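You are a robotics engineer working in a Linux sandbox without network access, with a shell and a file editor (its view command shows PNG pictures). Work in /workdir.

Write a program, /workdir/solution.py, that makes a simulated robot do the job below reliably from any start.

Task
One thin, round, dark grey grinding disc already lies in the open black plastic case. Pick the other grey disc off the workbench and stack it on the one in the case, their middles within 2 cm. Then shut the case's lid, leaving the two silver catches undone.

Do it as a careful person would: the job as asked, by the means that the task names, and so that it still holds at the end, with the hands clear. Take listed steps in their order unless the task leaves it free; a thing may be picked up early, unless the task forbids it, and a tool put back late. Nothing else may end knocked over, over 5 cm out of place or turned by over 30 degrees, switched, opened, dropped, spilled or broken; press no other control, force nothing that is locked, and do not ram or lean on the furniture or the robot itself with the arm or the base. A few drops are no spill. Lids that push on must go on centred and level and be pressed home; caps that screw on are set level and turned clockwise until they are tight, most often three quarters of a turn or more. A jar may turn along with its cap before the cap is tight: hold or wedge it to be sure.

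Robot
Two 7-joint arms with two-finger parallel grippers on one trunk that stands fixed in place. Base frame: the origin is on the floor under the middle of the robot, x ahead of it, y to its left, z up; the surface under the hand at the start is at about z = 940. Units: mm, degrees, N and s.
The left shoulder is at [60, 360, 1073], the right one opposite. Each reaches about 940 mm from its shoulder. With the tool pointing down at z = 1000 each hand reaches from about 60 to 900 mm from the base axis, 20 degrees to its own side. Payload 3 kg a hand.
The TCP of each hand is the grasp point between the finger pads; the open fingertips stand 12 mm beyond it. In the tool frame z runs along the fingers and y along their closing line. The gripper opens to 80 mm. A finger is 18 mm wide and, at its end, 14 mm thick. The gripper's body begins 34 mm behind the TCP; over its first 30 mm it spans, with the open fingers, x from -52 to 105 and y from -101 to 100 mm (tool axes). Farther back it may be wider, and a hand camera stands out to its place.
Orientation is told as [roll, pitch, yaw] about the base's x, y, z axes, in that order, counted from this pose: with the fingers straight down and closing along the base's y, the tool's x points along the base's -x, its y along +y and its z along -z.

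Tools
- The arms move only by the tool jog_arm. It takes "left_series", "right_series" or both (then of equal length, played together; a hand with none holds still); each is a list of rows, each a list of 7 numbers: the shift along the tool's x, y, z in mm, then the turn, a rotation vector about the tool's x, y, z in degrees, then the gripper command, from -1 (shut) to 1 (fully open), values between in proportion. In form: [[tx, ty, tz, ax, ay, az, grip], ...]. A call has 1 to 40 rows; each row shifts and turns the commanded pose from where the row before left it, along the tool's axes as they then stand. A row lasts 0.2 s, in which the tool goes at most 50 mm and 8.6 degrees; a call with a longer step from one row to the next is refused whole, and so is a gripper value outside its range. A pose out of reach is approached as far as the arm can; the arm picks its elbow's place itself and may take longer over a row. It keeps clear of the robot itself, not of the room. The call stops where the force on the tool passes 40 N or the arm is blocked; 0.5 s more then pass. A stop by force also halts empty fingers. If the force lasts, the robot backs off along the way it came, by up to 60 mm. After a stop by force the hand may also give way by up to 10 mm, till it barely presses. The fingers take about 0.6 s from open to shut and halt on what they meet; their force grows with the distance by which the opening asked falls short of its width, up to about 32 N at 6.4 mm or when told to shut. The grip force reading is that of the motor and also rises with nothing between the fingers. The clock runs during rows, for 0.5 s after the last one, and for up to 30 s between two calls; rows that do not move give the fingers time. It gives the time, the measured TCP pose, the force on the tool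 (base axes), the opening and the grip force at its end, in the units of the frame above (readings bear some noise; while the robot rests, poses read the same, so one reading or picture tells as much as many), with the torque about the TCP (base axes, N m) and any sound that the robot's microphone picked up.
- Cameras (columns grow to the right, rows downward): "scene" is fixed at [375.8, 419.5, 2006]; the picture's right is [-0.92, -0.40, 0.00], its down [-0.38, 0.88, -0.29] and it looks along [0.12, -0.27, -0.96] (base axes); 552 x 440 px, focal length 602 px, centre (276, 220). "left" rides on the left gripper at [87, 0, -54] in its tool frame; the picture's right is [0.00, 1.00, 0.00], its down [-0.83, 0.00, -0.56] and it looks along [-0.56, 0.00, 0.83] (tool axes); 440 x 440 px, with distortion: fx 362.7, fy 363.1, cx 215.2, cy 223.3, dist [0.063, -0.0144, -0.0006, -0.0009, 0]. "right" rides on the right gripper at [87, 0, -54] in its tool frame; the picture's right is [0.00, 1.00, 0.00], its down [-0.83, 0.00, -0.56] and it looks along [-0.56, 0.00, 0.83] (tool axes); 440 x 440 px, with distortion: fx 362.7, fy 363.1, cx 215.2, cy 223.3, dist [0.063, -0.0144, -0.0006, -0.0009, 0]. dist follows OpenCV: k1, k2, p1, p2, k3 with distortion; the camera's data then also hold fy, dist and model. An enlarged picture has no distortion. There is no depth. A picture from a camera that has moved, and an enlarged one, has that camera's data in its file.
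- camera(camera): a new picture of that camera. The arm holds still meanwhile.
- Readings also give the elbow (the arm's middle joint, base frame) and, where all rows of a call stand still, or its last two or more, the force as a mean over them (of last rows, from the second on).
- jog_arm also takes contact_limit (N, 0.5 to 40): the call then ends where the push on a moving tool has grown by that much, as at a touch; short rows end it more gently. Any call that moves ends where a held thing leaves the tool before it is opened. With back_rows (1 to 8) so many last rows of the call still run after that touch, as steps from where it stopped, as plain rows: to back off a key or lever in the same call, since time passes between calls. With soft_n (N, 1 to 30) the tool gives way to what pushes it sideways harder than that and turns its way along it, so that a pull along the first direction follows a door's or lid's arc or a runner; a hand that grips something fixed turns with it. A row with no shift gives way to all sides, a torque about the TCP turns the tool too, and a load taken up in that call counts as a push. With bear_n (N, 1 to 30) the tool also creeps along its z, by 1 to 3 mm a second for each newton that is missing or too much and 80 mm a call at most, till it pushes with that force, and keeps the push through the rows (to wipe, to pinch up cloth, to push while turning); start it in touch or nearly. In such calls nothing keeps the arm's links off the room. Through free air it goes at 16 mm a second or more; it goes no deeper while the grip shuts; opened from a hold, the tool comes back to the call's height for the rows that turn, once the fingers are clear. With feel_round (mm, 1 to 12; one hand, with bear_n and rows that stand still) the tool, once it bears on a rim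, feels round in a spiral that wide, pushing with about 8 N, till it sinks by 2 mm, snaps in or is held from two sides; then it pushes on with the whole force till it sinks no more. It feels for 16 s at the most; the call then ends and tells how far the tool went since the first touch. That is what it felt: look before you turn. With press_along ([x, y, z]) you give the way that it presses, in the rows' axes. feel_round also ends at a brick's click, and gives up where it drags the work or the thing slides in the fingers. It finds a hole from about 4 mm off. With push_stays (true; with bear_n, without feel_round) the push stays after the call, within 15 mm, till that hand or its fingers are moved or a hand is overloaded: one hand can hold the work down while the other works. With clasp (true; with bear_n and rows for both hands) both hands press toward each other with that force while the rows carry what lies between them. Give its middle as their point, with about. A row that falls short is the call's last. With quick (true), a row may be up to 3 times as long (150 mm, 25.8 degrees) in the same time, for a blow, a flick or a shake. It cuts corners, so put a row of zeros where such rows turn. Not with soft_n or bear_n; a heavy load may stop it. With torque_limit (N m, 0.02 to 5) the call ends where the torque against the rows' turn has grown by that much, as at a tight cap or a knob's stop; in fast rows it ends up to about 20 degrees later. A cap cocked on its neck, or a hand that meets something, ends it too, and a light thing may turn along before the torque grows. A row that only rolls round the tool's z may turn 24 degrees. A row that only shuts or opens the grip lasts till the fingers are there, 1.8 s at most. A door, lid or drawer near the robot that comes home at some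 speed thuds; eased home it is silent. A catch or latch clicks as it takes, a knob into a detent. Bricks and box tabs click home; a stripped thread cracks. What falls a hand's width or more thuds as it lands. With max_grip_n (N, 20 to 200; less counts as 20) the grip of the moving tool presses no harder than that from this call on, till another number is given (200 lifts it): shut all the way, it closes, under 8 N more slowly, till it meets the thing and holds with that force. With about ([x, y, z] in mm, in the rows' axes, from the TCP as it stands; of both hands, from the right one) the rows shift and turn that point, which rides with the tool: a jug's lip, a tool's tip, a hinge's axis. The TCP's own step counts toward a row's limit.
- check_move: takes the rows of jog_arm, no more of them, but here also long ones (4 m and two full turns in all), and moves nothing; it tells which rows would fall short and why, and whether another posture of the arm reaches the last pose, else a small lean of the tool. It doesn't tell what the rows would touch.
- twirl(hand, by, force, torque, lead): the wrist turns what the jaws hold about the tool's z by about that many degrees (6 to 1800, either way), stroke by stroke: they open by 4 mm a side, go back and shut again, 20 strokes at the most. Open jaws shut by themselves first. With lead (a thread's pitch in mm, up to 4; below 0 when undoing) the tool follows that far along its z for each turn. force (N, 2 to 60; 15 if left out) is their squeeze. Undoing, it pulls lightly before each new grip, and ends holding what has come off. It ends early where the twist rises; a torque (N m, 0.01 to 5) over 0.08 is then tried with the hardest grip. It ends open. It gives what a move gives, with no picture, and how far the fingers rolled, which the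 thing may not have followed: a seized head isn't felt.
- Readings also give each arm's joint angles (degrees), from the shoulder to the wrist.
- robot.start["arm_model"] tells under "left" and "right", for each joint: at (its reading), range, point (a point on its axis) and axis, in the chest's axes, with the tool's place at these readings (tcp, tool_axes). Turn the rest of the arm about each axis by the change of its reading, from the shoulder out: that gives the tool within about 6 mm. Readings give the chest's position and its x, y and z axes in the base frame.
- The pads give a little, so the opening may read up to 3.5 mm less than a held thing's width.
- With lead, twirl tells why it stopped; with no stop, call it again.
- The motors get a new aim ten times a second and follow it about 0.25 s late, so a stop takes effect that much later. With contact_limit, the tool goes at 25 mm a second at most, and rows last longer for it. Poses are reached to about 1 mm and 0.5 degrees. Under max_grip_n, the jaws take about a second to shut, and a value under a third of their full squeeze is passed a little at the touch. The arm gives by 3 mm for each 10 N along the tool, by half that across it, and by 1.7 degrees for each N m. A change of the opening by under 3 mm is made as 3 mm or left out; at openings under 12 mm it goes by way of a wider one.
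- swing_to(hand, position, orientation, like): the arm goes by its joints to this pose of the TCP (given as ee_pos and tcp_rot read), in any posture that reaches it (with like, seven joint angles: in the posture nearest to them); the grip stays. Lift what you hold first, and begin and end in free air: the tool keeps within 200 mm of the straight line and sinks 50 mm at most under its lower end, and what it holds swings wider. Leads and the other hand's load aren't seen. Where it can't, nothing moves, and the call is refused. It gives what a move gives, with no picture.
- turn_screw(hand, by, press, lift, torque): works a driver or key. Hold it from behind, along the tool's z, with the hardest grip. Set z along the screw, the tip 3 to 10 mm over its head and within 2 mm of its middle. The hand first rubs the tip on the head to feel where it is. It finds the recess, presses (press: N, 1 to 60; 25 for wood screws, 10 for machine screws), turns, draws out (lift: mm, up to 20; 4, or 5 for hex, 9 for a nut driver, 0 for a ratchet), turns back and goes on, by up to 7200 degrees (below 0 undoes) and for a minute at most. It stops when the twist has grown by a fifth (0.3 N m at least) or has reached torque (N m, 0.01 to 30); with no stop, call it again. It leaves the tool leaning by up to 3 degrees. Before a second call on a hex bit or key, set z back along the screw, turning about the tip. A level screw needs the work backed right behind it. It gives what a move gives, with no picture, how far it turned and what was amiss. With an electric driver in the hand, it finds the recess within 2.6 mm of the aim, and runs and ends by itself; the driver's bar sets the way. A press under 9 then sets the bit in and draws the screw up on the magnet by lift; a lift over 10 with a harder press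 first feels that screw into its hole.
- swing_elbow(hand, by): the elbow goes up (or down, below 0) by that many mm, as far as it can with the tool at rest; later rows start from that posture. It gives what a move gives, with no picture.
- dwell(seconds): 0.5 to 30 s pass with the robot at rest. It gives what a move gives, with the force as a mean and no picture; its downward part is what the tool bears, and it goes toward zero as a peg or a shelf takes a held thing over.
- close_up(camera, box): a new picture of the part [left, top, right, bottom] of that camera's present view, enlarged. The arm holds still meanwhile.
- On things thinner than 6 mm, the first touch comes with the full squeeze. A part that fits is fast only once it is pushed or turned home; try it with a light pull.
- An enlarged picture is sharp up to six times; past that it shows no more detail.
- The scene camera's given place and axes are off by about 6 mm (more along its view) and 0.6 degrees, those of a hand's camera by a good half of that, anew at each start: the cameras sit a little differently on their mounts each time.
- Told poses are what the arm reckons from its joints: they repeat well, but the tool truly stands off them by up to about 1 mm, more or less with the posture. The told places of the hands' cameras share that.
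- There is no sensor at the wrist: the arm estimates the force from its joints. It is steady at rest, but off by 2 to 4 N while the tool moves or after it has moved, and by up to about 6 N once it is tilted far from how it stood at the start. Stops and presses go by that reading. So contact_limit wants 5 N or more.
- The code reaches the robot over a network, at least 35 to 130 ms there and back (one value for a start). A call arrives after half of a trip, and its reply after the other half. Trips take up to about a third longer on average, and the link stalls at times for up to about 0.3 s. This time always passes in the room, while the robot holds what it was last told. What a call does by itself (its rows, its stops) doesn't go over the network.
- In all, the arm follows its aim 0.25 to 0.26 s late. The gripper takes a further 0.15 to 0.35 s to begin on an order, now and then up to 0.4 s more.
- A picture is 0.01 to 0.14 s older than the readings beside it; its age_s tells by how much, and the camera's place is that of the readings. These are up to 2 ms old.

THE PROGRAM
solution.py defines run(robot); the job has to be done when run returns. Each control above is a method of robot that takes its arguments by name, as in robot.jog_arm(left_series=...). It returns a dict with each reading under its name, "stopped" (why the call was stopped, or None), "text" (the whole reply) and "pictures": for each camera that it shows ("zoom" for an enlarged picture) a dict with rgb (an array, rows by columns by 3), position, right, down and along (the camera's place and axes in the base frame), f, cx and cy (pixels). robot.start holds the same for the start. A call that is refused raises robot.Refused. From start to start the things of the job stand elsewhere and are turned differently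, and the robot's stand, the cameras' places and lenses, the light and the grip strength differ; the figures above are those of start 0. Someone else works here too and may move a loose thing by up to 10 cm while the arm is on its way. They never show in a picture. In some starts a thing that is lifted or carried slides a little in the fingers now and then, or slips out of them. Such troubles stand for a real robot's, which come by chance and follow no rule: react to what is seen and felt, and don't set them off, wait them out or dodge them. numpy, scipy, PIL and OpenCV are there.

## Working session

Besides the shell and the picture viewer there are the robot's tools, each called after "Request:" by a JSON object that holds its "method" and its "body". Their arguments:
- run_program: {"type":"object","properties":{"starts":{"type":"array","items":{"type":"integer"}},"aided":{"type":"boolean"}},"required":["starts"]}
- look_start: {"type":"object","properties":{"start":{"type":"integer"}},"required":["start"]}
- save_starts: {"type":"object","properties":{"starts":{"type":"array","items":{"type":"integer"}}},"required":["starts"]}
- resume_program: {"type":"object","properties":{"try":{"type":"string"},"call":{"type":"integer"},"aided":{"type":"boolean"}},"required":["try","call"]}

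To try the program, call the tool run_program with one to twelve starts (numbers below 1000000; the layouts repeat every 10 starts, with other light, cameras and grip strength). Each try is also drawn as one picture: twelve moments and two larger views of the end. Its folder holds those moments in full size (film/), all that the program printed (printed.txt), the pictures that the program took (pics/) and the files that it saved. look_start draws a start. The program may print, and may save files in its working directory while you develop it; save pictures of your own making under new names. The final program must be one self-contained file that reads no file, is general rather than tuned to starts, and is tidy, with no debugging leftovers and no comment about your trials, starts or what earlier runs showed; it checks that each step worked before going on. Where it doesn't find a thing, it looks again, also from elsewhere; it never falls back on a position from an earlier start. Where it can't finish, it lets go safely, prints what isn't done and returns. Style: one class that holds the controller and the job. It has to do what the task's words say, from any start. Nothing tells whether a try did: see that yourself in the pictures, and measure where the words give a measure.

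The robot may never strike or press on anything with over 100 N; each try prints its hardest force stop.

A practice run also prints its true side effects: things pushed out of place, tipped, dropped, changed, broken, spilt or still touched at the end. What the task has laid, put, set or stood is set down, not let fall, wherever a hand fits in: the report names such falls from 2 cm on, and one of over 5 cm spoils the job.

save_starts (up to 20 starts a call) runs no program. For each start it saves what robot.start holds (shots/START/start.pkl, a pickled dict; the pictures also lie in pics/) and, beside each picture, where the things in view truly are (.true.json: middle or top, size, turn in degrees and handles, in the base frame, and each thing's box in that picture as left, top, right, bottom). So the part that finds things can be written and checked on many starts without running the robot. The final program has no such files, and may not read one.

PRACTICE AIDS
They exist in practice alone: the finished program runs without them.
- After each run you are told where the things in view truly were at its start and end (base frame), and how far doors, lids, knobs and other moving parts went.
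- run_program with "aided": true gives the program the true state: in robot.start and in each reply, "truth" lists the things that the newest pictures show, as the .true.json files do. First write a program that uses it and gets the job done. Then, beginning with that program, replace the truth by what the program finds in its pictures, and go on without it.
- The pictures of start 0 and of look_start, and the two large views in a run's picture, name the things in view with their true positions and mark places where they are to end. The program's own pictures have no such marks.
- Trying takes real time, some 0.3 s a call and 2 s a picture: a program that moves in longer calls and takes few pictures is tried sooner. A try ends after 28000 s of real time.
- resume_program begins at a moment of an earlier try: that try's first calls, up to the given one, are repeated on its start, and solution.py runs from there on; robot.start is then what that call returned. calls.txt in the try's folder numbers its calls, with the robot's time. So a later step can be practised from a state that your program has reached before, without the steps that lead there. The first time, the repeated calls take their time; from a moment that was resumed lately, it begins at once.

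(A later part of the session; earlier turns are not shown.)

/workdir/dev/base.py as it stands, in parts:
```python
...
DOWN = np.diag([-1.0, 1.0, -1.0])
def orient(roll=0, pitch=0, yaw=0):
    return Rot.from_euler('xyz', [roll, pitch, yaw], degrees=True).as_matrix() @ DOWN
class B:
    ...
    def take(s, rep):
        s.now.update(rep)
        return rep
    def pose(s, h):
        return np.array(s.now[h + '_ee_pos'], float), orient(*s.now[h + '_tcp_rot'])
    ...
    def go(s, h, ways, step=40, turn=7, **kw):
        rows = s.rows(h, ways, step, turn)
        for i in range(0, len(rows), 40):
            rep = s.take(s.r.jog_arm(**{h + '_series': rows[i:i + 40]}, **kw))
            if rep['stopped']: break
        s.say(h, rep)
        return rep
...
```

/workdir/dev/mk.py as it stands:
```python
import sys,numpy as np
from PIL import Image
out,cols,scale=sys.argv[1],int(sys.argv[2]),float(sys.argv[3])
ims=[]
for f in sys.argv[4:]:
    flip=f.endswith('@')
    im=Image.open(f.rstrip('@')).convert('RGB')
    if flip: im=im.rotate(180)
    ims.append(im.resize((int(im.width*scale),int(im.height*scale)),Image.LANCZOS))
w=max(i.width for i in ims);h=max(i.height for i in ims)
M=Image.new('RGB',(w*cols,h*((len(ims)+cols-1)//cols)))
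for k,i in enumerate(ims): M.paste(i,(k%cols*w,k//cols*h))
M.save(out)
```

Request:
{"method": "run_program", "body": {"starts": [15,25,35,20,30,40], "aided": true}}

```text
start 15: the program ran to its end; ended at 97 s after 64 calls; force stops 0; side effects: none; picture: runs/007_start15/film.png
truly, at the start (base frame, mm): grinding disc middle [713.0, 404.0, 942.0], turned 140.0 degrees; grinding disc middle [445.0, 145.0, 946.0], turned 180.0 degrees; bit case lid middle [549.0, 167.0, 1054.0], turned to 110.0 degrees (shut 0.0, open 110.0); right catch of the bit case middle [358.0, 98.0, 970.0], turned to 70.0 degrees (shut 0.0, open 70.0); brown paper middle [362.0, -30.0, 941.0], its own corners [[396.0, 73.0, 940.0], [311.0, 66.0, 940.0], [328.0, -133.0, 940.0], [413.0, -126.0, 940.0]], 100% lying open; bit case middle [450.0, 185.0, 967.0], turned -100.0 degrees; left catch of the bit case middle [394.0, 298.0, 970.0], turned to 70.0 degrees (shut 0.0, open 70.0); grinding point middle [454.0, 215.0, 951.0], turned -10.0 degrees; rag middle [521.0, -247.0, 954.0], its own corners [[530.0, -226.0, 941.0], [439.0, -197.0, 941.0], [527.0, -354.0, 941.0], [650.0, -260.0, 941.0]], 27% lying open; grinding point middle [459.0, 244.0, 951.0], turned -10.0 degrees
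truly, at the end (base frame, mm): grinding disc middle [712.0, 404.0, 942.0], turned 143.0 degrees; grinding disc middle [445.0, 145.0, 946.0], turned 180.0 degrees; bit case lid middle [549.0, 167.0, 1054.0], turned to 110.0 degrees (shut 0.0, open 110.0); tall glass middle [1001.0, 482.0, 1015.0], turned 180.0 degrees; grinding point middle [459.0, 244.0, 951.0], turned -10.0 degrees; tape measure middle [860.0, 680.0, 973.0], turned -140.0 degrees; grinding point middle [454.0, 215.0, 951.0], turned -10.0 degrees; spring clamp middle [718.0, 728.0, 952.0], turned -120.0 degrees; left catch of the bit case middle [394.0, 298.0, 970.0], turned to 70.0 degrees (shut 0.0, open 70.0); radio volume knob middle [941.0, 148.0, 996.0], turned to 0.0 degrees (shut 0.0, open 270.0); right catch of the bit case middle [358.0, 98.0, 970.0], turned to 70.0 degrees (shut 0.0, open 70.0); bit case middle [450.0, 185.0, 967.0], turned -100.0 degrees; radio middle [992.0, 200.0, 1036.0], turned -90.0 degrees; brown paper middle [362.0, -30.0, 941.0], its own corners [[396.0, 73.0, 940.0], [311.0, 66.0, 940.0], [328.0, -133.0, 940.0], [413.0, -126.0, 940.0]], 100% lying open; radio tuning knob middle [941.0, 101.0, 996.0], turned to 0.0 degrees (shut 0.0, open 270.0); masking tape middle [980.0, 680.0, 952.0], turned -180.0 degrees
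truly, parts that move: bit case lid turns from 0 (shut) to 110 (open) degrees: 110 at the start, 110 to 110 on the way, 110 at the end; right catch of the bit case turns from 0 (shut) to 70 (open) degrees: 70 at the start, 70 to 70 on the way, 70 at the end; left catch of the bit case turns from 0 (shut) to 70 (open) degrees: 70 at the start, 70 to 70 on the way, 70 at the end; radio volume knob turns from 0 (shut) to 270 (open) degrees: 0 at the start, 0 to 0 on the way, 0 at the end; radio tuning knob turns from 0 (shut) to 270 (open) degrees: 0 at the start, 0 to 0 on the way, 0 at the end

TRY [713. 404. 942.] 140.0 -15.4 -71.9 -77.9 -78.5 -77.1 -78.1 -15.5 
TRY [730. 457. 942.] 140.0 -9.8 -9.7 -9.3 -10.2 -9.9 -9.7 -9.9 
TRY [714. 404. 942.] 141.0 -9.7 -9.8 -9.7 -9.7 -10.4 -10.8 -10.2 
TRY [713. 405. 942.] 141.0 -9.8 -9.9 -9.7 LOST 
TRY [716. 405. 942.] 143.0 -9.7 -10.6 -10.4 -10.1 -10.4 -9.6 -9.6

start 25: the program ran to its end; ended at 95 s after 63 calls; force stops 0; side effects: none; picture: runs/007_start25/film.png
truly, at the start (base frame, mm): grinding disc middle [713.0, 404.0, 942.0], turned 140.0 degrees; grinding disc middle [445.0, 145.0, 946.0], turned 180.0 degrees; bit case lid middle [549.0, 167.0, 1054.0], turned to 110.0 degrees (shut 0.0, open 110.0); right catch of the bit case middle [358.0, 98.0, 970.0], turned to 70.0 degrees (shut 0.0, open 70.0); brown paper middle [362.0, -30.0, 941.0], its own corners [[396.0, 73.0, 940.0], [311.0, 66.0, 940.0], [328.0, -133.0, 940.0], [413.0, -126.0, 940.0]], 100% lying open; left catch of the bit case middle [394.0, 298.0, 970.0], turned to 70.0 degrees (shut 0.0, open 70.0); bit case middle [450.0, 185.0, 967.0], turned -100.0 degrees; rag middle [521.0, -247.0, 954.0], its own corners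 [[530.0, -226.0, 941.0], [439.0, -197.0, 941.0], [527.0, -354.0, 941.0], [650.0, -260.0, 941.0]], 27% lying open; grinding point middle [454.0, 215.0, 951.0], turned -10.0 degrees; grinding point middle [459.0, 244.0, 951.0], turned -10.0 degrees
truly, at the end (base frame, mm): grinding disc middle [713.0, 404.0, 942.0], turned 143.0 degrees; grinding disc middle [445.0, 145.0, 946.0], turned 180.0 degrees; bit case lid middle [549.0, 167.0, 1054.0], turned to 110.0 degrees (shut 0.0, open 110.0); grinding point middle [459.0, 244.0, 951.0], turned -10.0 degrees; tall glass middle [1001.0, 482.0, 1015.0], turned 180.0 degrees; tape measure middle [860.0, 680.0, 973.0], turned -140.0 degrees; grinding point middle [454.0, 215.0, 951.0], turned -10.0 degrees; spring clamp middle [718.0, 728.0, 952.0], turned -120.0 degrees; left catch of the bit case middle [394.0, 298.0, 970.0], turned to 70.0 degrees (shut 0.0, open 70.0); radio volume knob middle [941.0, 148.0, 996.0], turned to 0.0 degrees (shut 0.0, open 270.0); bit case middle [450.0, 185.0, 967.0], turned -100.0 degrees; radio middle [992.0, 200.0, 1036.0], turned -90.0 degrees; right catch of the bit case middle [358.0, 98.0, 970.0], turned to 70.0 degrees (shut 0.0, open 70.0); brown paper middle [362.0, -30.0, 941.0], its own corners [[396.0, 73.0, 940.0], [311.0, 66.0, 940.0], [328.0, -133.0, 940.0], [413.0, -126.0, 940.0]], 100% lying open; radio tuning knob middle [941.0, 101.0, 996.0], turned to 0.0 degrees (shut 0.0, open 270.0); rag middle [521.0, -247.0, 954.0], its own corners [[530.0, -226.0, 941.0], [439.0, -197.0, 941.0], [527.0, -354.0, 941.0], [650.0, -260.0, 941.0]], 27% lying open
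truly, parts that move: bit case lid turns from 0 (shut) to 110 (open) degrees: 110 at the start, 110 to 110 on the way, 110 at the end; right catch of the bit case turns from 0 (shut) to 70 (open) degrees: 70 at the start, 70 to 70 on the way, 70 at the end; left catch of the bit case turns from 0 (shut) to 70 (open) degrees: 70 at the start, 70 to 70 on the way, 70 at the end; radio volume knob turns from 0 (shut) to 270 (open) degrees: 0 at the start, 0 to 0 on the way, 0 at the end; radio tuning knob turns from 0 (shut) to 270 (open) degrees: 0 at the start, 0 to 0 on the way, 0 at the end

TRY [713. 404. 942.] 140.0 -9.4 -9.2 -10.0 -9.6 -10.2 -9.8 -10.0 
TRY [713. 403. 942.] 140.0 -9.3 -9.4 -10.2 -10.2 -9.1 -10.7 -11.1 
TRY [711. 405. 942.] 142.0 -9.3 -10.0 -10.1 -9.8 -9.7 -10.0 -9.4 
TRY [714. 404. 942.] 142.0 -9.4 -9.8 LOST 
TRY [694. 404. 942.] 143.0 -9.3 -9.9 -10.2 -9.3 -10.0 -10.0 -10.0

start 35: the program ran to its end; ended at 84 s after 59 calls; force stops 0; side effects: none; picture: runs/007_start35/film.png
truly, at the start (base frame, mm): grinding disc middle [713.0, 404.0, 942.0], turned 140.0 degrees; grinding disc middle [445.0, 145.0, 946.0], turned 180.0 degrees; bit case lid middle [550.0, 167.0, 1054.0], turned to 110.0 degrees (shut 0.0, open 110.0); left catch of the bit case middle [394.0, 298.0, 970.0], turned to 70.0 degrees (shut 0.0, open 70.0); right catch of the bit case middle [358.0, 98.0, 970.0], turned to 70.0 degrees (shut 0.0, open 70.0); grinding point middle [459.0, 244.0, 951.0], turned -10.0 degrees; brown paper middle [362.0, -30.0, 941.0], its own corners [[396.0, 73.0, 940.0], [311.0, 66.0, 940.0], [328.0, -133.0, 940.0], [413.0, -126.0, 940.0]], 100% lying open; grinding point middle [454.0, 215.0, 951.0], turned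 -10.0 degrees; bit case middle [450.0, 185.0, 967.0], turned -100.0 degrees
truly, at the end (base frame, mm): grinding disc middle [714.0, 405.0, 942.0], turned 143.0 degrees; grinding disc middle [445.0, 145.0, 946.0], turned 180.0 degrees; bit case lid middle [550.0, 167.0, 1054.0], turned to 110.0 degrees (shut 0.0, open 110.0); tall glass middle [1002.0, 481.0, 1015.0], turned 180.0 degrees; grinding point middle [459.0, 244.0, 951.0], turned -10.0 degrees; tape measure middle [860.0, 680.0, 973.0], turned -140.0 degrees; grinding point middle [454.0, 215.0, 951.0], turned -10.0 degrees; spring clamp middle [719.0, 728.0, 952.0], turned -120.0 degrees; left catch of the bit case middle [394.0, 298.0, 970.0], turned to 70.0 degrees (shut 0.0, open 70.0); radio volume knob middle [941.0, 148.0, 996.0], turned to 0.0 degrees (shut 0.0, open 270.0); bit case middle [450.0, 185.0, 967.0], turned -100.0 degrees; radio middle [992.0, 200.0, 1036.0], turned -90.0 degrees; radio tuning knob middle [941.0, 101.0, 996.0], turned to 0.0 degrees (shut 0.0, open 270.0); masking tape middle [980.0, 680.0, 952.0], turned 180.0 degrees; right catch of the bit case middle [358.0, 98.0, 970.0], turned to 70.0 degrees (shut 0.0, open 70.0); brown paper middle [362.0, -30.0, 941.0], its own corners [[396.0, 73.0, 940.0], [311.0, 66.0, 940.0], [328.0, -133.0, 940.0], [413.0, -126.0, 940.0]], 100% lying open
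truly, parts that move: bit case lid turns from 0 (shut) to 110 (open) degrees: 110 at the start, 110 to 110 on the way, 110 at the end; left catch of the bit case turns from 0 (shut) to 70 (open) degrees: 70 at the start, 70 to 70 on the way, 70 at the end; right catch of the bit case turns from 0 (shut) to 70 (open) degrees: 70 at the start, 70 to 70 on the way, 70 at the end; radio volume knob turns from 0 (shut) to 270 (open) degrees: 0 at the start, 0 to 0 on the way, 0 at the end; radio tuning knob turns from 0 (shut) to 270 (open) degrees: 0 at the start, 0 to 0 on the way, 0 at the end

TRY [713. 404. 942.] 140.0 -8.3 -8.6 -9.4 -8.7 -9.0 -8.8 -8.2 
TRY [712. 404. 942.] 140.0 -8.9 -9.4 -9.5 -9.8 -9.8 -9.2 -9.0 
TRY [713. 404. 942.] 139.0 -8.5 -8.7 -9.6 -9.3 -9.2 -12.1 -11.7 
TRY [714. 404. 942.] 143.0 -9.2 -9.8 -9.9 LOST 
TRY [713. 405. 942.] 143.0 -8.8 LOST

start 20: the program ran to its end; ended at 93 s after 63 calls; force stops 0; side effects: none; picture: runs/007_start20/film.png
truly, at the start (base frame, mm): grinding disc middle [660.0, 464.0, 942.0], turned 163.0 degrees; grinding disc middle [495.0, 95.0, 946.0], turned 180.0 degrees; bit case lid middle [599.0, 117.0, 1054.0], turned to 110.0 degrees (shut 0.0, open 110.0); right catch of the bit case middle [408.0, 48.0, 970.0], turned to 70.0 degrees (shut 0.0, open 70.0); left catch of the bit case middle [444.0, 248.0, 970.0], turned to 70.0 degrees (shut 0.0, open 70.0); brown paper middle [412.0, -80.0, 941.0], its own corners [[446.0, 23.0, 940.0], [361.0, 16.0, 940.0], [378.0, -183.0, 940.0], [463.0, -176.0, 940.0]], 100% lying open; bit case middle [500.0, 135.0, 967.0], turned -100.0 degrees; grinding point middle [504.0, 165.0, 951.0], turned -10.0 degrees; grinding point middle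 [509.0, 194.0, 951.0], turned -10.0 degrees
truly, at the end (base frame, mm): grinding disc middle [652.0, 465.0, 942.0], turned 161.0 degrees; grinding disc middle [495.0, 95.0, 946.0], turned 180.0 degrees; bit case lid middle [599.0, 117.0, 1054.0], turned to 110.0 degrees (shut 0.0, open 110.0); spring clamp middle [768.0, 678.0, 952.0], turned -120.0 degrees; left catch of the bit case middle [444.0, 248.0, 970.0], turned to 70.0 degrees (shut 0.0, open 70.0); grinding point middle [509.0, 194.0, 951.0], turned -10.0 degrees; tape measure middle [910.0, 630.0, 973.0], turned -140.0 degrees; grinding point middle [504.0, 165.0, 951.0], turned -10.0 degrees; right catch of the bit case middle [408.0, 48.0, 970.0], turned to 70.0 degrees (shut 0.0, open 70.0); bit case middle [500.0, 135.0, 967.0], turned -100.0 degrees; brown paper middle [412.0, -80.0, 941.0], its own corners [[446.0, 23.0, 940.0], [361.0, 16.0, 940.0], [378.0, -183.0, 940.0], [463.0, -176.0, 940.0]], 100% lying open; tall glass middle [1051.0, 432.0, 1015.0], turned 180.0 degrees; masking tape middle [1030.0, 630.0, 952.0], turned -180.0 degrees
truly, parts that move: bit case lid turns from 0 (shut) to 110 (open) degrees: 110 at the start, 110 to 110 on the way, 110 at the end; right catch of the bit case turns from 0 (shut) to 70 (open) degrees: 70 at the start, 70 to 70 on the way, 70 at the end; left catch of the bit case turns from 0 (shut) to 70 (open) degrees: 70 at the start, 70 to 70 on the way, 70 at the end

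TRY [660. 464. 942.] 163.0 -9.2 -9.9 -9.5 -9.7 -9.6 -9.5 -10.3 
TRY [659. 464. 942.] 162.0 -9.2 -9.2 -9.5 -9.6 -9.5 -10.0 LOST 
TRY [659. 464. 942.] 162.0 -9.1 -10.3 -9.7 -9.7 -10.4 -10.0 -10.3 
TRY [660. 465. 942.] 162.0 -9.6 -10.1 -9.7 -9.7 -9.6 -9.5 -9.7 
TRY [660. 464. 942.] 161.0 -9.2 -9.7 LOST

start 30: the program ran to its end; ended at 71 s after 53 calls; force stops 0; side effects: none; picture: runs/007_start30/film.png
truly, at the start (base frame, mm): grinding disc middle [660.0, 464.0, 942.0], turned 163.0 degrees; grinding disc middle [495.0, 95.0, 946.0], turned 180.0 degrees; bit case lid middle [599.0, 117.0, 1054.0], turned to 110.0 degrees (shut 0.0, open 110.0); right catch of the bit case middle [408.0, 48.0, 970.0], turned to 70.0 degrees (shut 0.0, open 70.0); brown paper middle [412.0, -80.0, 941.0], its own corners [[446.0, 23.0, 940.0], [361.0, 16.0, 940.0], [378.0, -183.0, 940.0], [463.0, -176.0, 940.0]], 100% lying open; bit case middle [500.0, 135.0, 967.0], turned -100.0 degrees; grinding point middle [504.0, 165.0, 951.0], turned -10.0 degrees; left catch of the bit case middle [444.0, 248.0, 970.0], turned to 70.0 degrees (shut 0.0, open 70.0); grinding point middle [509.0, 194.0, 951.0], turned -10.0 degrees; rag middle [571.0, -297.0, 954.0], its own corners [[580.0, -276.0, 941.0], [489.0, -247.0, 941.0], [577.0, -404.0, 941.0], [700.0, -310.0, 941.0]], 27% lying open
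truly, at the end (base frame, mm): grinding disc middle [627.0, 464.0, 942.0], turned 161.0 degrees; grinding disc middle [495.0, 95.0, 946.0], turned 180.0 degrees; bit case lid middle [599.0, 117.0, 1054.0], turned to 110.0 degrees (shut 0.0, open 110.0); spring clamp middle [768.0, 678.0, 952.0], turned -120.0 degrees; left catch of the bit case middle [444.0, 248.0, 970.0], turned to 70.0 degrees (shut 0.0, open 70.0); grinding point middle [509.0, 194.0, 951.0], turned -10.0 degrees; grinding point middle [504.0, 165.0, 951.0], turned -10.0 degrees; tape measure middle [910.0, 630.0, 973.0], turned -140.0 degrees; bit case middle [500.0, 135.0, 967.0], turned -100.0 degrees; right catch of the bit case middle [408.0, 48.0, 970.0], turned to 70.0 degrees (shut 0.0, open 70.0); brown paper middle [412.0, -80.0, 941.0], its own corners [[446.0, 23.0, 940.0], [361.0, 16.0, 940.0], [378.0, -183.0, 940.0], [463.0, -176.0, 940.0]], 100% lying open; tall glass middle [1051.0, 432.0, 1015.0], turned 180.0 degrees; rag middle [571.0, -297.0, 954.0], its own corners [[580.0, -276.0, 941.0], [489.0, -247.0, 941.0], [577.0, -404.0, 941.0], [700.0, -310.0, 941.0]], 27% lying open
truly, parts that move: bit case lid turns from 0 (shut) to 110 (open) degrees: 110 at the start, 110 to 110 on the way, 110 at the end; right catch of the bit case turns from 0 (shut) to 70 (open) degrees: 70 at the start, 70 to 70 on the way, 70 at the end; left catch of the bit case turns from 0 (shut) to 70 (open) degrees: 70 at the start, 70 to 70 on the way, 70 at the end

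TRY [660. 464. 942.] 163.0 -9.3 -10.3 -9.9 -10.2 -10.1 -9.4 -9.4 
TRY [661. 463. 942.] 163.0 -9.2 LOST 
TRY [661. 463. 942.] 161.0 -9.4 -9.5 -9.7 -10.0 LOST 
TRY [593. 464. 942.] 161.0 -9.3 -10.2 -10.1 LOST 
TRY [652. 464. 942.] 161.0 -9.5 -9.7 LOST

start 40: the program ran to its end; ended at 100 s after 67 calls; force stops 0; side effects: none; picture: runs/007_start40/film.png
truly, at the start (base frame, mm): grinding disc middle [660.0, 464.0, 942.0], turned 163.0 degrees; grinding disc middle [495.0, 95.0, 946.0], turned 180.0 degrees; bit case lid middle [599.0, 117.0, 1054.0], turned to 110.0 degrees (shut 0.0, open 110.0); right catch of the bit case middle [408.0, 48.0, 970.0], turned to 70.0 degrees (shut 0.0, open 70.0); bit case middle [500.0, 135.0, 967.0], turned -100.0 degrees; left catch of the bit case middle [444.0, 248.0, 970.0], turned to 70.0 degrees (shut 0.0, open 70.0); brown paper middle [412.0, -80.0, 941.0], its own corners [[446.0, 23.0, 940.0], [361.0, 16.0, 940.0], [378.0, -183.0, 940.0], [463.0, -176.0, 940.0]], 100% lying open; grinding point middle [504.0, 165.0, 951.0], turned -10.0 degrees; grinding point middle [509.0, 194.0, 951.0], turned -10.0 degrees
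truly, at the end (base frame, mm): grinding disc middle [660.0, 463.0, 942.0], turned 161.0 degrees; grinding disc middle [495.0, 95.0, 946.0], turned 180.0 degrees; bit case lid middle [599.0, 117.0, 1054.0], turned to 110.0 degrees (shut 0.0, open 110.0); left catch of the bit case middle [444.0, 248.0, 970.0], turned to 70.0 degrees (shut 0.0, open 70.0); grinding point middle [509.0, 194.0, 951.0], turned -10.0 degrees; grinding point middle [504.0, 165.0, 951.0], turned -10.0 degrees; right catch of the bit case middle [408.0, 48.0, 970.0], turned to 70.0 degrees (shut 0.0, open 70.0); bit case middle [500.0, 135.0, 967.0], turned -100.0 degrees; brown paper middle [412.0, -80.0, 941.0], its own corners [[446.0, 23.0, 940.0], [361.0, 16.0, 940.0], [378.0, -183.0, 940.0], [463.0, -176.0, 940.0]], 100% lying open
truly, parts that move: bit case lid turns from 0 (shut) to 110 (open) degrees: 110 at the start, 110 to 110 on the way, 110 at the end; right catch of the bit case turns from 0 (shut) to 70 (open) degrees: 70 at the start, 70 to 70 on the way, 70 at the end; left catch of the bit case turns from 0 (shut) to 70 (open) degrees: 70 at the start, 70 to 70 on the way, 70 at the end

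TRY [660. 464. 942.] 163.0 -9.9 -10.5 -10.1 -10.8 -10.1 -10.4 -10.8 
TRY [660. 462. 942.] 163.0 -9.8 -10.7 -10.0 -10.0 -10.0 -9.7 -10.4 
TRY [660. 463. 942.] 163.0 -9.8 -9.9 -10.4 -10.7 -9.9 -9.9 -10.3 
TRY [660. 463. 942.] 162.0 -10.0 -9.8 -10.4 -10.7 -9.8 -10.1 -10.8 
TRY [660. 463. 942.] 162.0 -10.0 -10.6 -10.2 -9.9 -10.6 -10.3 -10.9
```

```bash
cd /workdir; cat > dev/e6.py <<'E'
def run(robot):
    b = B(robot); say = b.say; b.say = lambda h, rep: None
    T = lambda n: [t for t in b.now['truth'] if t['name'] == n][0]
    c = np.array(T('bit case')['centre']) * [1, 1, 0]
    U = np.array([np.sin(np.radians(10)), np.cos(np.radians(10)), 0]); V = np.array([U[1], -U[0], 0]); Z = np.array([0, 0, 1.])
    def log(tag, rep):
        p, _ = b.pose('left'); F = np.array(rep['left_ft_force'])
        print(tag, 't', rep['clock'], 'v,z', ((p - c) @ V).round(1), p[2], 'Fv,Fz', (F @ V).round(1), F[2], 'lid', T('bit case lid')['now'], 'case', T('bit case')['centre'], T('bit case')['yaw'], T('bit case')['tilt'], (rep['stopped'] or '')[:70], [l for l in rep['text'].split('\n') if 'heard' in l])
    p, R = b.pose('right')
    b.go('right', [([p[0], -250, p[2]], R), (c - U * 380 + V * 30 + Z * 1130, orient(40, 0, -10) @ DOWN.T @ orient(0, 0, 90))])
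    R = orient(0, 0, -10); b.grip['left'] = -1
    b.go('left', [(c + V * 165 + Z * 1230, R), (c + V * 165 + Z * 1112, R)]); b.take(robot.camera(camera='right'))
    def tip(a):
        r = np.radians(a)
        L = np.array([-np.cos(r), np.sin(r)]); N = np.array([np.sin(r), np.cos(r)])
        e = np.array([66, 996]) + L * 116 + N * 29
        return c + V * (e[0] + 9) + Z * (e[1] + 12)
    log('pre', b.go('left', [(tip(110) + V * 12, R)], step=10))
    for a in range(105, -1, -5):
        log(a, b.go('left', [(tip(a), R)], step=4))
        if a in (100, 75, 45, 20): b.take(robot.camera(camera='right'))
        if a in (75, 45, 20):
            log('back', b.go('left', [(tip(a + 8), R)], step=4)); log('wait', b.take(robot.dwell(seconds=1)))
    p, _ = b.pose('left')
    log('press', b.go('left', [(p - Z * 10, R)], step=1, contact_limit=15)); b.take(robot.camera(camera='right'))
    b.grip['left'] = 1
    log('up', b.go('left', [(p + Z * 120, R)], step=20)); b.take(robot.camera(camera='right')); b.take(robot.camera(camera='left'))
E
cat dev/base.py dev/e6.py > solution.py
```

```text
(no output)
```

Request:
{"method": "run_program", "body": {"starts": [0,1,2], "aided": true}}

```text
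start 0: the program ran to its end; ended at 54 s after 41 calls; force stops 0; side effects: none; picture: runs/008_start0/film.png
truly, at the start (base frame, mm): grinding disc middle [660.0, 464.0, 942.0], turned 163.0 degrees; grinding disc middle [495.0, 95.0, 946.0], turned 180.0 degrees; bit case lid middle [599.0, 117.0, 1054.0], turned to 110.0 degrees (shut 0.0, open 110.0); left catch of the bit case middle [444.0, 248.0, 970.0], turned to 70.0 degrees (shut 0.0, open 70.0); right catch of the bit case middle [408.0, 48.0, 970.0], turned to 70.0 degrees (shut 0.0, open 70.0); grinding point middle [509.0, 194.0, 951.0], turned -10.0 degrees; brown paper middle [412.0, -80.0, 941.0], its own corners [[446.0, 23.0, 940.0], [361.0, 16.0, 940.0], [378.0, -183.0, 940.0], [463.0, -176.0, 940.0]], 100% lying open; grinding point middle [504.0, 165.0, 951.0], turned -10.0 degrees; bit case middle [500.0, 135.0, 967.0], turned -100.0 degrees
truly, at the end (base frame, mm): grinding disc middle [660.0, 464.0, 942.0], turned 163.0 degrees; bit case lid middle [499.0, 135.0, 1009.0], turned to -0.0 degrees (shut 0.0, open 110.0); bit case middle [500.0, 135.0, 967.0], turned -100.0 degrees; rag middle [571.0, -297.0, 954.0], its own corners [[580.0, -276.0, 941.0], [489.0, -247.0, 941.0], [577.0, -404.0, 941.0], [700.0, -310.0, 941.0]], 27% lying open; grinding point middle [504.0, 165.0, 951.0], turned -10.0 degrees; right catch of the bit case middle [408.0, 48.0, 970.0], turned to 70.0 degrees (shut 0.0, open 70.0); left catch of the bit case middle [444.0, 248.0, 970.0], turned to 70.0 degrees (shut 0.0, open 70.0); grinding point middle [509.0, 194.0, 951.0], turned -10.0 degrees; brown paper middle [412.0, -80.0, 941.0], its own corners [[446.0, 23.0, 940.0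], [361.0, 16.0, 940.0], [378.0, -183.0, 940.0], [463.0, -176.0, 940.0]], 100% lying open
truly, parts that move: bit case lid turns from 0 (shut) to 110 (open) degrees: 110 at the start, -0 to 110 on the way, -0 at the end; left catch of the bit case turns from 0 (shut) to 70 (open) degrees: 70 at the start, 70 to 70 on the way, 70 at the end; right catch of the bit case turns from 0 (shut) to 70 (open) degrees: 70 at the start, 70 to 70 on the way, 70 at the end; radio volume knob turns from 0 (shut) to 270 (open) degrees: 0 at the start, 0 to 0 on the way, 0 at the end; radio tuning knob turns from 0 (shut) to 270 (open) degrees: 0 at the start, 0 to 0 on the way, 0 at the end
6 -1.3 lid 91.2 case [500.0, 135.0, 967.0] -100.0 0  []
85 t 15.5 v,z 93.5 1125.2 Fv,Fz 1.1 -1.2 lid 86.4 case [500.0, 135.0, 967.0] -100.0 0  []
80 t 16.7 v,z 83.6 1128.0 Fv,Fz -0.3 1.1 lid 81.6 case [500.0, 135.0, 967.0] -100.0 0  []
75 t 17.9 v,z 72.9 1128.0 Fv,Fz -2.2 0.5 lid 76.3 case [500.0, 135.0, 967.0] -100.0 0  []
back t 19.8 v,z 89.7 1125.7 Fv,Fz -2.2 1.5 lid 76.3 case [500.0, 135.0, 967.0] -100.0 0  []
wait t 21.4 v,z 89.6 1126.0 Fv,Fz -2.2 1.5 lid 76.3 case [500.0, 135.0, 967.0] -100.0 0  []
70 t 23.4 v,z 62.7 1126.6 Fv,Fz -0.6 1.8 lid 71.4 case [500.0, 135.0, 967.0] -100.0 0  []
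65 t 24.6 v,z 52.7 1125.3 Fv,Fz 0.8 0.6 lid 66.6 case [500.0, 135.0, 967.0] -100.0 0  []
60 t 25.8 v,z 42.1 1123.6 Fv,Fz -1.0 0.3 lid 61.6 case [500.0, 135.0, 967.0] -100.0 0  []
55 t 27.0 v,z 31.8 1119.2 Fv,Fz -0.6 0.1 lid 56.1 case [500.0, 135.0, 967.0] -100.0 0  []
50 t 28.2 v,z 23.6 1116.2 Fv,Fz -1.6 1.9 lid 51.8 case [500.0, 135.0, 967.0] -100.0 0  []
45 t 29.4 v,z 13.1 1109.4 Fv,Fz -1.6 0.3 lid 45.8 case [500.0, 135.0, 967.0] -100.0 0  []
back t 31.1 v,z 27.5 1118.8 Fv,Fz -2.0 1.1 lid 45.8 case [500.0, 135.0, 967.0] -100.0 0  []
wait t 32.7 v,z 27.4 1118.8 Fv,Fz -2.0 0.9 lid 45.8 case [500.0, 135.0, 967.0] -100.0 0  []
40 t 34.8 v,z 5.6 1105.0 Fv,Fz 0.6 -0.2 lid 41.6 case [500.0, 135.0, 967.0] -100.0 0  []
35 t 36.0 v,z -3.7 1098.5 Fv,Fz 0.3 0.8 lid 36.2 case [500.0, 135.0, 967.0] -100.0 0  []
30 t 37.2 v,z -10.9 1090.5 Fv,Fz -0.1 1.1 lid 30.9 case [500.0, 135.0, 967.0] -100.0 0  []
25 t 38.4 v,z -17.5 1084.0 Fv,Fz -0.1 0.2 lid 26.6 case [500.0, 135.0, 967.0] -100.0 0  []
20 t 39.6 v,z -24.1 1074.6 Fv,Fz -0.2 0.3 lid 21.0 case [500.0, 135.0, 967.0] -100.0 0  []
back t 41.3 v,z -13.5 1087.6 Fv,Fz -1.8 -1.4 lid 20.9 case [500.0, 135.0, 967.0] -100.0 0  []
wait t 42.9 v,z -13.6 1087.6 Fv,Fz -1.6 -1.5 lid 20.9 case [500.0, 135.0, 967.0] -100.0 0  []
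15 t 44.9 v,z -30.0 1065.9 Fv,Fz -0.8 0.6 lid 16.1 case [500.0, 135.0, 967.0] -100.0 0  []
10 t 46.1 v,z -34.1 1056.9 Fv,Fz -0.9 -0.9 lid 11.4 case [500.0, 135.0, 967.0] -100.0 0  []
5 t 47.4 v,z -38.3 1046.9 Fv,Fz 0.1 2.4 lid 6.2 case [500.0, 135.0, 967.0] -100.0 0  []
0 t 48.6 v,z -41.0 1037.0 Fv,Fz -0.2 1.9 lid 1.3 case [500.0, 135.0, 967.0] -100.0 0  []
press t 51.4 v,z -40.7 1034.4 Fv,Fz 0.1 1.3 lid -0.0 case [500.0, 135.0, 967.0] -100.0 0 stopped in row 10 (left hand): the force on the tool changed by as muc ['heard: thud']
up t 53.5 v,z -41.0 1157.1 Fv,Fz -2.1 -1.2 lid -0.0 case [500.0, 135.0, 967.0] -100.0 0  []

start 1: the program ran to its end; ended at 52 s after 41 calls; force stops 0; side effects: none; picture: runs/008_start1/film.png
truly, at the start (base frame, mm): grinding disc middle [598.0, 312.0, 942.0], turned 115.0 degrees; grinding disc middle [445.0, 95.0, 946.0], turned 180.0 degrees; bit case lid middle [549.0, 117.0, 1054.0], turned to 110.0 degrees (shut 0.0, open 110.0); right catch of the bit case middle [358.0, 48.0, 970.0], turned to 70.0 degrees (shut 0.0, open 70.0); bit case middle [450.0, 135.0, 967.0], turned -100.0 degrees; brown paper middle [362.0, -80.0, 941.0], its own corners [[396.0, 23.0, 940.0], [311.0, 16.0, 940.0], [328.0, -183.0, 940.0], [413.0, -176.0, 940.0]], 100% lying open; grinding point middle [454.0, 165.0, 951.0], turned -10.0 degrees; grinding point middle [459.0, 194.0, 951.0], turned -10.0 degrees; left catch of the bit case middle [394.0, 248.0, 970.0], turned to 70.0 degrees (shut 0.0, open 70.0); rag middle [521.0, -297.0, 954.0], its own corners [[530.0, -276.0, 941.0], [438.0, -247.0, 941.0], [527.0, -405.0, 941.0], [650.0, -310.0, 941.0]], 27% lying open
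truly, at the end (base frame, mm): grinding disc middle [598.0, 312.0, 942.0], turned 115.0 degrees; bit case lid middle [449.0, 135.0, 1009.0], turned to -0.0 degrees (shut 0.0, open 110.0); bit case middle [450.0, 135.0, 967.0], turned -100.0 degrees; rag middle [521.0, -297.0, 954.0], its own corners [[530.0, -276.0, 941.0], [438.0, -247.0, 941.0], [527.0, -405.0, 941.0], [650.0, -310.0, 941.0]], 27% lying open; grinding point middle [454.0, 165.0, 951.0], turned -10.0 degrees; left catch of the bit case middle [394.0, 248.0, 970.0], turned to 70.0 degrees (shut 0.0, open 70.0); right catch of the bit case middle [358.0, 48.0, 970.0], turned to 70.0 degrees (shut 0.0, open 70.0); brown paper middle [362.0, -80.0, 941.0], its own corners [[396.0, 23.0, 940.0], [311.0, 16.0, 940.0], [328.0, -183.0, 940.0], [413.0, -176.0, 940.0]], 100% lying open
truly, parts that move: bit case lid turns from 0 (shut) to 110 (open) degrees: 110 at the start, -0 to 110 on the way, -0 at the end; right catch of the bit case turns from 0 (shut) to 70 (open) degrees: 70 at the start, 70 to 70 on the way, 70 at the end; left catch of the bit case turns from 0 (shut) to 70 (open) degrees: 70 at the start, 70 to 70 on the way, 70 at the end; radio volume knob turns from 0 (shut) to 270 (open) degrees: 0 at the start, 0 to 0 on the way, 0 at the end; radio tuning knob turns from 0 (shut) to 270 (open) degrees: 0 at the start, 0 to 0 on the way, 0 at the end
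-0.5 -0.4 lid 91.2 case [450.0, 135.0, 967.0] -100.0 0  []
85 t 15.0 v,z 93.8 1125.9 Fv,Fz -0.7 0.7 lid 86.6 case [450.0, 135.0, 967.0] -100.0 0  []
80 t 16.2 v,z 83.0 1127.5 Fv,Fz 0.0 -0.2 lid 81.3 case [450.0, 135.0, 967.0] -100.0 0  []
75 t 17.4 v,z 73.3 1126.7 Fv,Fz -0.7 -0.4 lid 76.6 case [450.0, 135.0, 967.0] -100.0 0  []
back t 19.0 v,z 89.7 1127.0 Fv,Fz -0.1 0.0 lid 76.6 case [450.0, 135.0, 967.0] -100.0 0  []
wait t 20.6 v,z 89.5 1127.3 Fv,Fz -0.2 0.0 lid 76.6 case [450.0, 135.0, 967.0] -100.0 0  []
70 t 22.6 v,z 63.2 1126.3 Fv,Fz -1.0 0.0 lid 71.7 case [450.0, 135.0, 967.0] -100.0 0  []
65 t 23.7 v,z 52.4 1125.7 Fv,Fz 0.1 0.2 lid 66.6 case [450.0, 135.0, 967.0] -100.0 0  []
60 t 24.9 v,z 41.8 1123.3 Fv,Fz -0.0 0.6 lid 61.4 case [450.0, 135.0, 967.0] -100.0 0  []
55 t 26.1 v,z 32.6 1119.7 Fv,Fz -0.5 1.1 lid 56.6 case [450.0, 135.0, 967.0] -100.0 0  []
50 t 27.2 v,z 22.5 1115.5 Fv,Fz -0.0 -0.7 lid 51.3 case [450.0, 135.0, 967.0] -100.0 0  []
45 t 28.4 v,z 13.5 1110.1 Fv,Fz -0.9 -0.2 lid 46.1 case [450.0, 135.0, 967.0] -100.0 0  []
back t 30.0 v,z 28.1 1118.3 Fv,Fz -1.4 1.4 lid 46.1 case [450.0, 135.0, 967.0] -100.0 0  []
wait t 31.6 v,z 28.2 1118.4 Fv,Fz -1.3 1.3 lid 46.1 case [450.0, 135.0, 967.0] -100.0 0  []
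40 t 33.6 v,z 5.2 1104.0 Fv,Fz -0.6 0.2 lid 41.0 case [450.0, 135.0, 967.0] -100.0 0  []
35 t 34.7 v,z -3.5 1098.2 Fv,Fz -1.1 1.0 lid 36.3 case [450.0, 135.0, 967.0] -100.0 0  []
30 t 35.9 v,z -11.1 1091.7 Fv,Fz -0.7 -0.5 lid 31.4 case [450.0, 135.0, 967.0] -100.0 0  []
25 t 37.1 v,z -18.0 1083.4 Fv,Fz -0.3 -0.1 lid 26.2 case [450.0, 135.0, 967.0] -100.0 0  []
20 t 38.3 v,z -24.0 1074.6 Fv,Fz -1.2 0.3 lid 21.2 case [450.0, 135.0, 967.0] -100.0 0  []
back t 39.9 v,z -13.3 1088.1 Fv,Fz -1.5 -0.4 lid 21.2 case [450.0, 135.0, 967.0] -100.0 0  []
wait t 41.5 v,z -13.5 1088.1 Fv,Fz -1.5 -0.4 lid 21.2 case [450.0, 135.0, 967.0] -100.0 0  []
15 t 43.4 v,z -29.4 1065.2 Fv,Fz -1.0 -0.2 lid 16.0 case [450.0, 135.0, 967.0] -100.0 0  []
10 t 44.6 v,z -34.8 1057.8 Fv,Fz -0.1 -0.1 lid 11.7 case [450.0, 135.0, 967.0] -100.0 0  []
5 t 45.8 v,z -37.8 1046.3 Fv,Fz -0.9 -0.1 lid 5.8 case [450.0, 135.0, 967.0] -100.0 0  []
0 t 46.9 v,z -40.7 1037.2 Fv,Fz -0.0 1.1 lid 1.3 case [450.0, 135.0, 967.0] -100.0 0  []
press t 49.8 v,z -41.3 1034.5 Fv,Fz -0.3 1.2 lid -0.0 case [450.0, 135.0, 967.0] -100.0 0 stopped in row 10 (left hand): the force on the tool changed by as muc []
up t 51.8 v,z -40.9 1156.8 Fv,Fz -0.5 -0.1 lid -0.0 case [450.0, 135.0, 967.0] -100.0 0  []

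start 2: the program ran to its end; ended at 53 s after 41 calls; force stops 0; side effects: none; picture: runs/008_start2/film.png
truly, at the start (base frame, mm): grinding disc middle [750.0, 594.0, 942.0], turned -104.0 degrees; grinding disc middle [545.0, 145.0, 946.0], turned 180.0 degrees; bit case lid middle [649.0, 167.0, 1054.0], turned to 110.0 degrees (shut 0.0, open 110.0); right catch of the bit case middle [458.0, 98.0, 970.0], turned to 70.0 degrees (shut 0.0, open 70.0); brown paper middle [462.0, -30.0, 941.0], its own corners [[496.0, 73.0, 940.0], [411.0, 66.0, 940.0], [428.0, -133.0, 940.0], [513.0, -126.0, 940.0]], 100% lying open; left catch of the bit case middle [494.0, 298.0, 970.0], turned to 70.0 degrees (shut 0.0, open 70.0); bit case middle [550.0, 185.0, 967.0], turned -100.0 degrees; grinding point middle [554.0, 215.0, 951.0], turned -10.0 degrees; grinding point middle [559.0, 244.0, 951.0], turned -10.0 degrees; rag middle [621.0, -247.0, 954.0], its own corners [[630.0, -226.0, 941.0], [539.0, -197.0, 941.0], [627.0, -354.0, 941.0], [750.0, -260.0, 941.0]], 27% lying open
truly, at the end (base frame, mm): grinding disc middle [750.0, 594.0, 942.0], turned -104.0 degrees; bit case lid middle [549.0, 185.0, 1009.0], turned to -0.0 degrees (shut 0.0, open 110.0); bit case middle [550.0, 185.0, 967.0], turned -100.0 degrees; rag middle [621.0, -247.0, 954.0], its own corners [[630.0, -226.0, 941.0], [539.0, -197.0, 941.0], [627.0, -354.0, 941.0], [750.0, -260.0, 941.0]], 27% lying open; left catch of the bit case middle [494.0, 298.0, 970.0], turned to 70.0 degrees (shut 0.0, open 70.0); right catch of the bit case middle [458.0, 98.0, 970.0], turned to 70.0 degrees (shut 0.0, open 70.0); grinding point middle [559.0, 244.0, 951.0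], turned -10.0 degrees; brown paper middle [462.0, -30.0, 941.0], its own corners [[496.0, 73.0, 940.0], [411.0, 66.0, 940.0], [428.0, -133.0, 940.0], [513.0, -126.0, 940.0]], 100% lying open; squeeze bottle middle [725.0, -520.0, 1060.0], turned -180.0 degrees
truly, parts that move: bit case lid turns from 0 (shut) to 110 (open) degrees: 110 at the start, -0 to 110 on the way, -0 at the end; right catch of the bit case turns from 0 (shut) to 70 (open) degrees: 70 at the start, 70 to 70 on the way, 70 at the end; left catch of the bit case turns from 0 (shut) to 70 (open) degrees: 70 at the start, 70 to 70 on the way, 70 at the end; radio volume knob turns from 0 (shut) to 270 (open) degrees: 0 at the start, 0 to 0 on the way, 0 at the end; radio tuning knob turns from 0 (shut) to 270 (open) degrees: 0 at the start, 0 to 0 on the way, 0 at the end
104.2 1124.0 Fv,Fz 0.8 -1.5 lid 91.3 case [550.0, 185.0, 967.0] -100.0 0  []
85 t 16.9 v,z 93.6 1126.3 Fv,Fz 0.4 -0.3 lid 86.2 case [550.0, 185.0, 967.0] -100.0 0  []
80 t 18.1 v,z 83.2 1127.1 Fv,Fz 2.3 -0.2 lid 81.3 case [550.0, 185.0, 967.0] -100.0 0  []
75 t 19.2 v,z 72.9 1127.9 Fv,Fz 1.1 0.5 lid 76.4 case [550.0, 185.0, 967.0] -100.0 0  []
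back t 20.8 v,z 89.4 1126.9 Fv,Fz -1.2 0.2 lid 76.4 case [550.0, 185.0, 967.0] -100.0 0  []
wait t 22.4 v,z 89.4 1127.0 Fv,Fz -1.2 0.2 lid 76.4 case [550.0, 185.0, 967.0] -100.0 0  []
70 t 24.3 v,z 62.9 1127.1 Fv,Fz 2.0 -1.5 lid 71.5 case [550.0, 185.0, 967.0] -100.0 0  []
65 t 25.5 v,z 52.5 1124.6 Fv,Fz 1.2 -0.4 lid 66.3 case [550.0, 185.0, 967.0] -100.0 0  []
60 t 26.6 v,z 41.9 1123.5 Fv,Fz 2.1 -0.3 lid 61.4 case [550.0, 185.0, 967.0] -100.0 0  []
55 t 27.8 v,z 32.3 1120.0 Fv,Fz 3.4 0.9 lid 56.4 case [550.0, 185.0, 967.0] -100.0 0  []
50 t 28.9 v,z 23.2 1115.5 Fv,Fz 1.9 -0.3 lid 51.3 case [550.0, 185.0, 967.0] -100.0 0  []
45 t 30.1 v,z 13.9 1110.5 Fv,Fz 2.1 0.2 lid 46.3 case [550.0, 185.0, 967.0] -100.0 0  []
back t 31.7 v,z 27.5 1117.6 Fv,Fz -0.7 -0.1 lid 46.3 case [550.0, 185.0, 967.0] -100.0 0  []
wait t 33.3 v,z 27.4 1117.6 Fv,Fz -0.4 0.0 lid 46.3 case [550.0, 185.0, 967.0] -100.0 0  []
40 t 35.2 v,z 5.1 1105.1 Fv,Fz 2.0 -0.5 lid 41.4 case [550.0, 185.0, 967.0] -100.0 0  []
35 t 36.4 v,z -3.3 1098.1 Fv,Fz 1.2 0.9 lid 36.1 case [550.0, 185.0, 967.0] -100.0 0  []
30 t 37.5 v,z -10.4 1091.1 Fv,Fz 0.8 1.1 lid 31.2 case [550.0, 185.0, 967.0] -100.0 0  []
25 t 38.7 v,z -18.1 1083.8 Fv,Fz 0.5 1.0 lid 26.2 case [550.0, 185.0, 967.0] -100.0 0  []
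20 t 39.9 v,z -23.9 1074.9 Fv,Fz 0.8 0.9 lid 21.0 case [550.0, 185.0, 967.0] -100.0 0  []
back t 41.5 v,z -13.4 1087.9 Fv,Fz -1.1 -1.7 lid 21.0 case [550.0, 185.0, 967.0] -100.0 0  []
wait t 43.0 v,z -13.5 1087.5 Fv,Fz -1.1 -1.8 lid 21.0 case [550.0, 185.0, 967.0] -100.0 0  []
15 t 45.1 v,z -29.8 1065.7 Fv,Fz 1.8 -0.1 lid 16.0 case [550.0, 185.0, 967.0] -100.0 0  []
10 t 46.2 v,z -34.6 1057.2 Fv,Fz 1.7 0.0 lid 11.2 case [550.0, 185.0, 967.0] -100.0 0  []
5 t 47.4 v,z -37.8 1045.9 Fv,Fz 1.7 -0.2 lid 5.4 case [550.0, 185.0, 967.0] -100.0 0  []
0 t 48.6 v,z -41.3 1037.2 Fv,Fz 1.0 0.4 lid 1.1 case [550.0, 185.0, 967.0] -100.0 0  []
press t 51.2 v,z -41.2 1034.7 Fv,Fz 1.6 1.1 lid -0.0 case [550.0, 185.0, 967.0] -100.0 0 stopped in row 10 (left hand): the force on the tool changed by as muc []
up t 53.2 v,z -41.8 1156.6 Fv,Fz 1.4 0.7 lid -0.0 case [550.0, 185.0, 967.0] -100.0 0  []
```

```bash
cd /workdir; python3 dev/mk.py v.png 4 1 $(ls runs/008_start0/pics/*.png | tail -n +4 | sed 's/right.png/right.png@/'); head -8 runs/008_start0/printed.txt
```

```text
pre t 8.7 v,z 153.3 1105.9 Fv,Fz 0.7 0.7 lid 110.0 case [500.0, 135.0, 967.0] -100.0 0  []
105 t 10.5 v,z 132.6 1112.9 Fv,Fz 0.2 0.6 lid 104.2 case [500.0, 135.0, 967.0] -100.0 0  []
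100 t 11.8 v,z 123.9 1116.8 Fv,Fz 1.4 1.0 lid 100.3 case [500.0, 135.0, 967.0] -100.0 0  []
95 t 13.1 v,z 114.7 1121.1 Fv,Fz 0.7 -1.1 lid 95.9 case [500.0, 135.0, 967.0] -100.0 0  []
90 t 14.3 v,z 103.8 1124.5 Fv,Fz 0.6 -1.3 lid 91.2 case [500.0, 135.0, 967.0] -100.0 0  []
85 t 15.5 v,z 93.5 1125.2 Fv,Fz 1.1 -1.2 lid 86.4 case [500.0, 135.0, 967.0] -100.0 0  []
80 t 16.7 v,z 83.6 1128.0 Fv,Fz -0.3 1.1 lid 81.6 case [500.0, 135.0, 967.0] -100.0 0  []
75 t 17.9 v,z 72.9 1128.0 Fv,Fz -2.2 0.5 lid 76.3 case [500.0, 135.0, 967.0] -100.0 0  []
```

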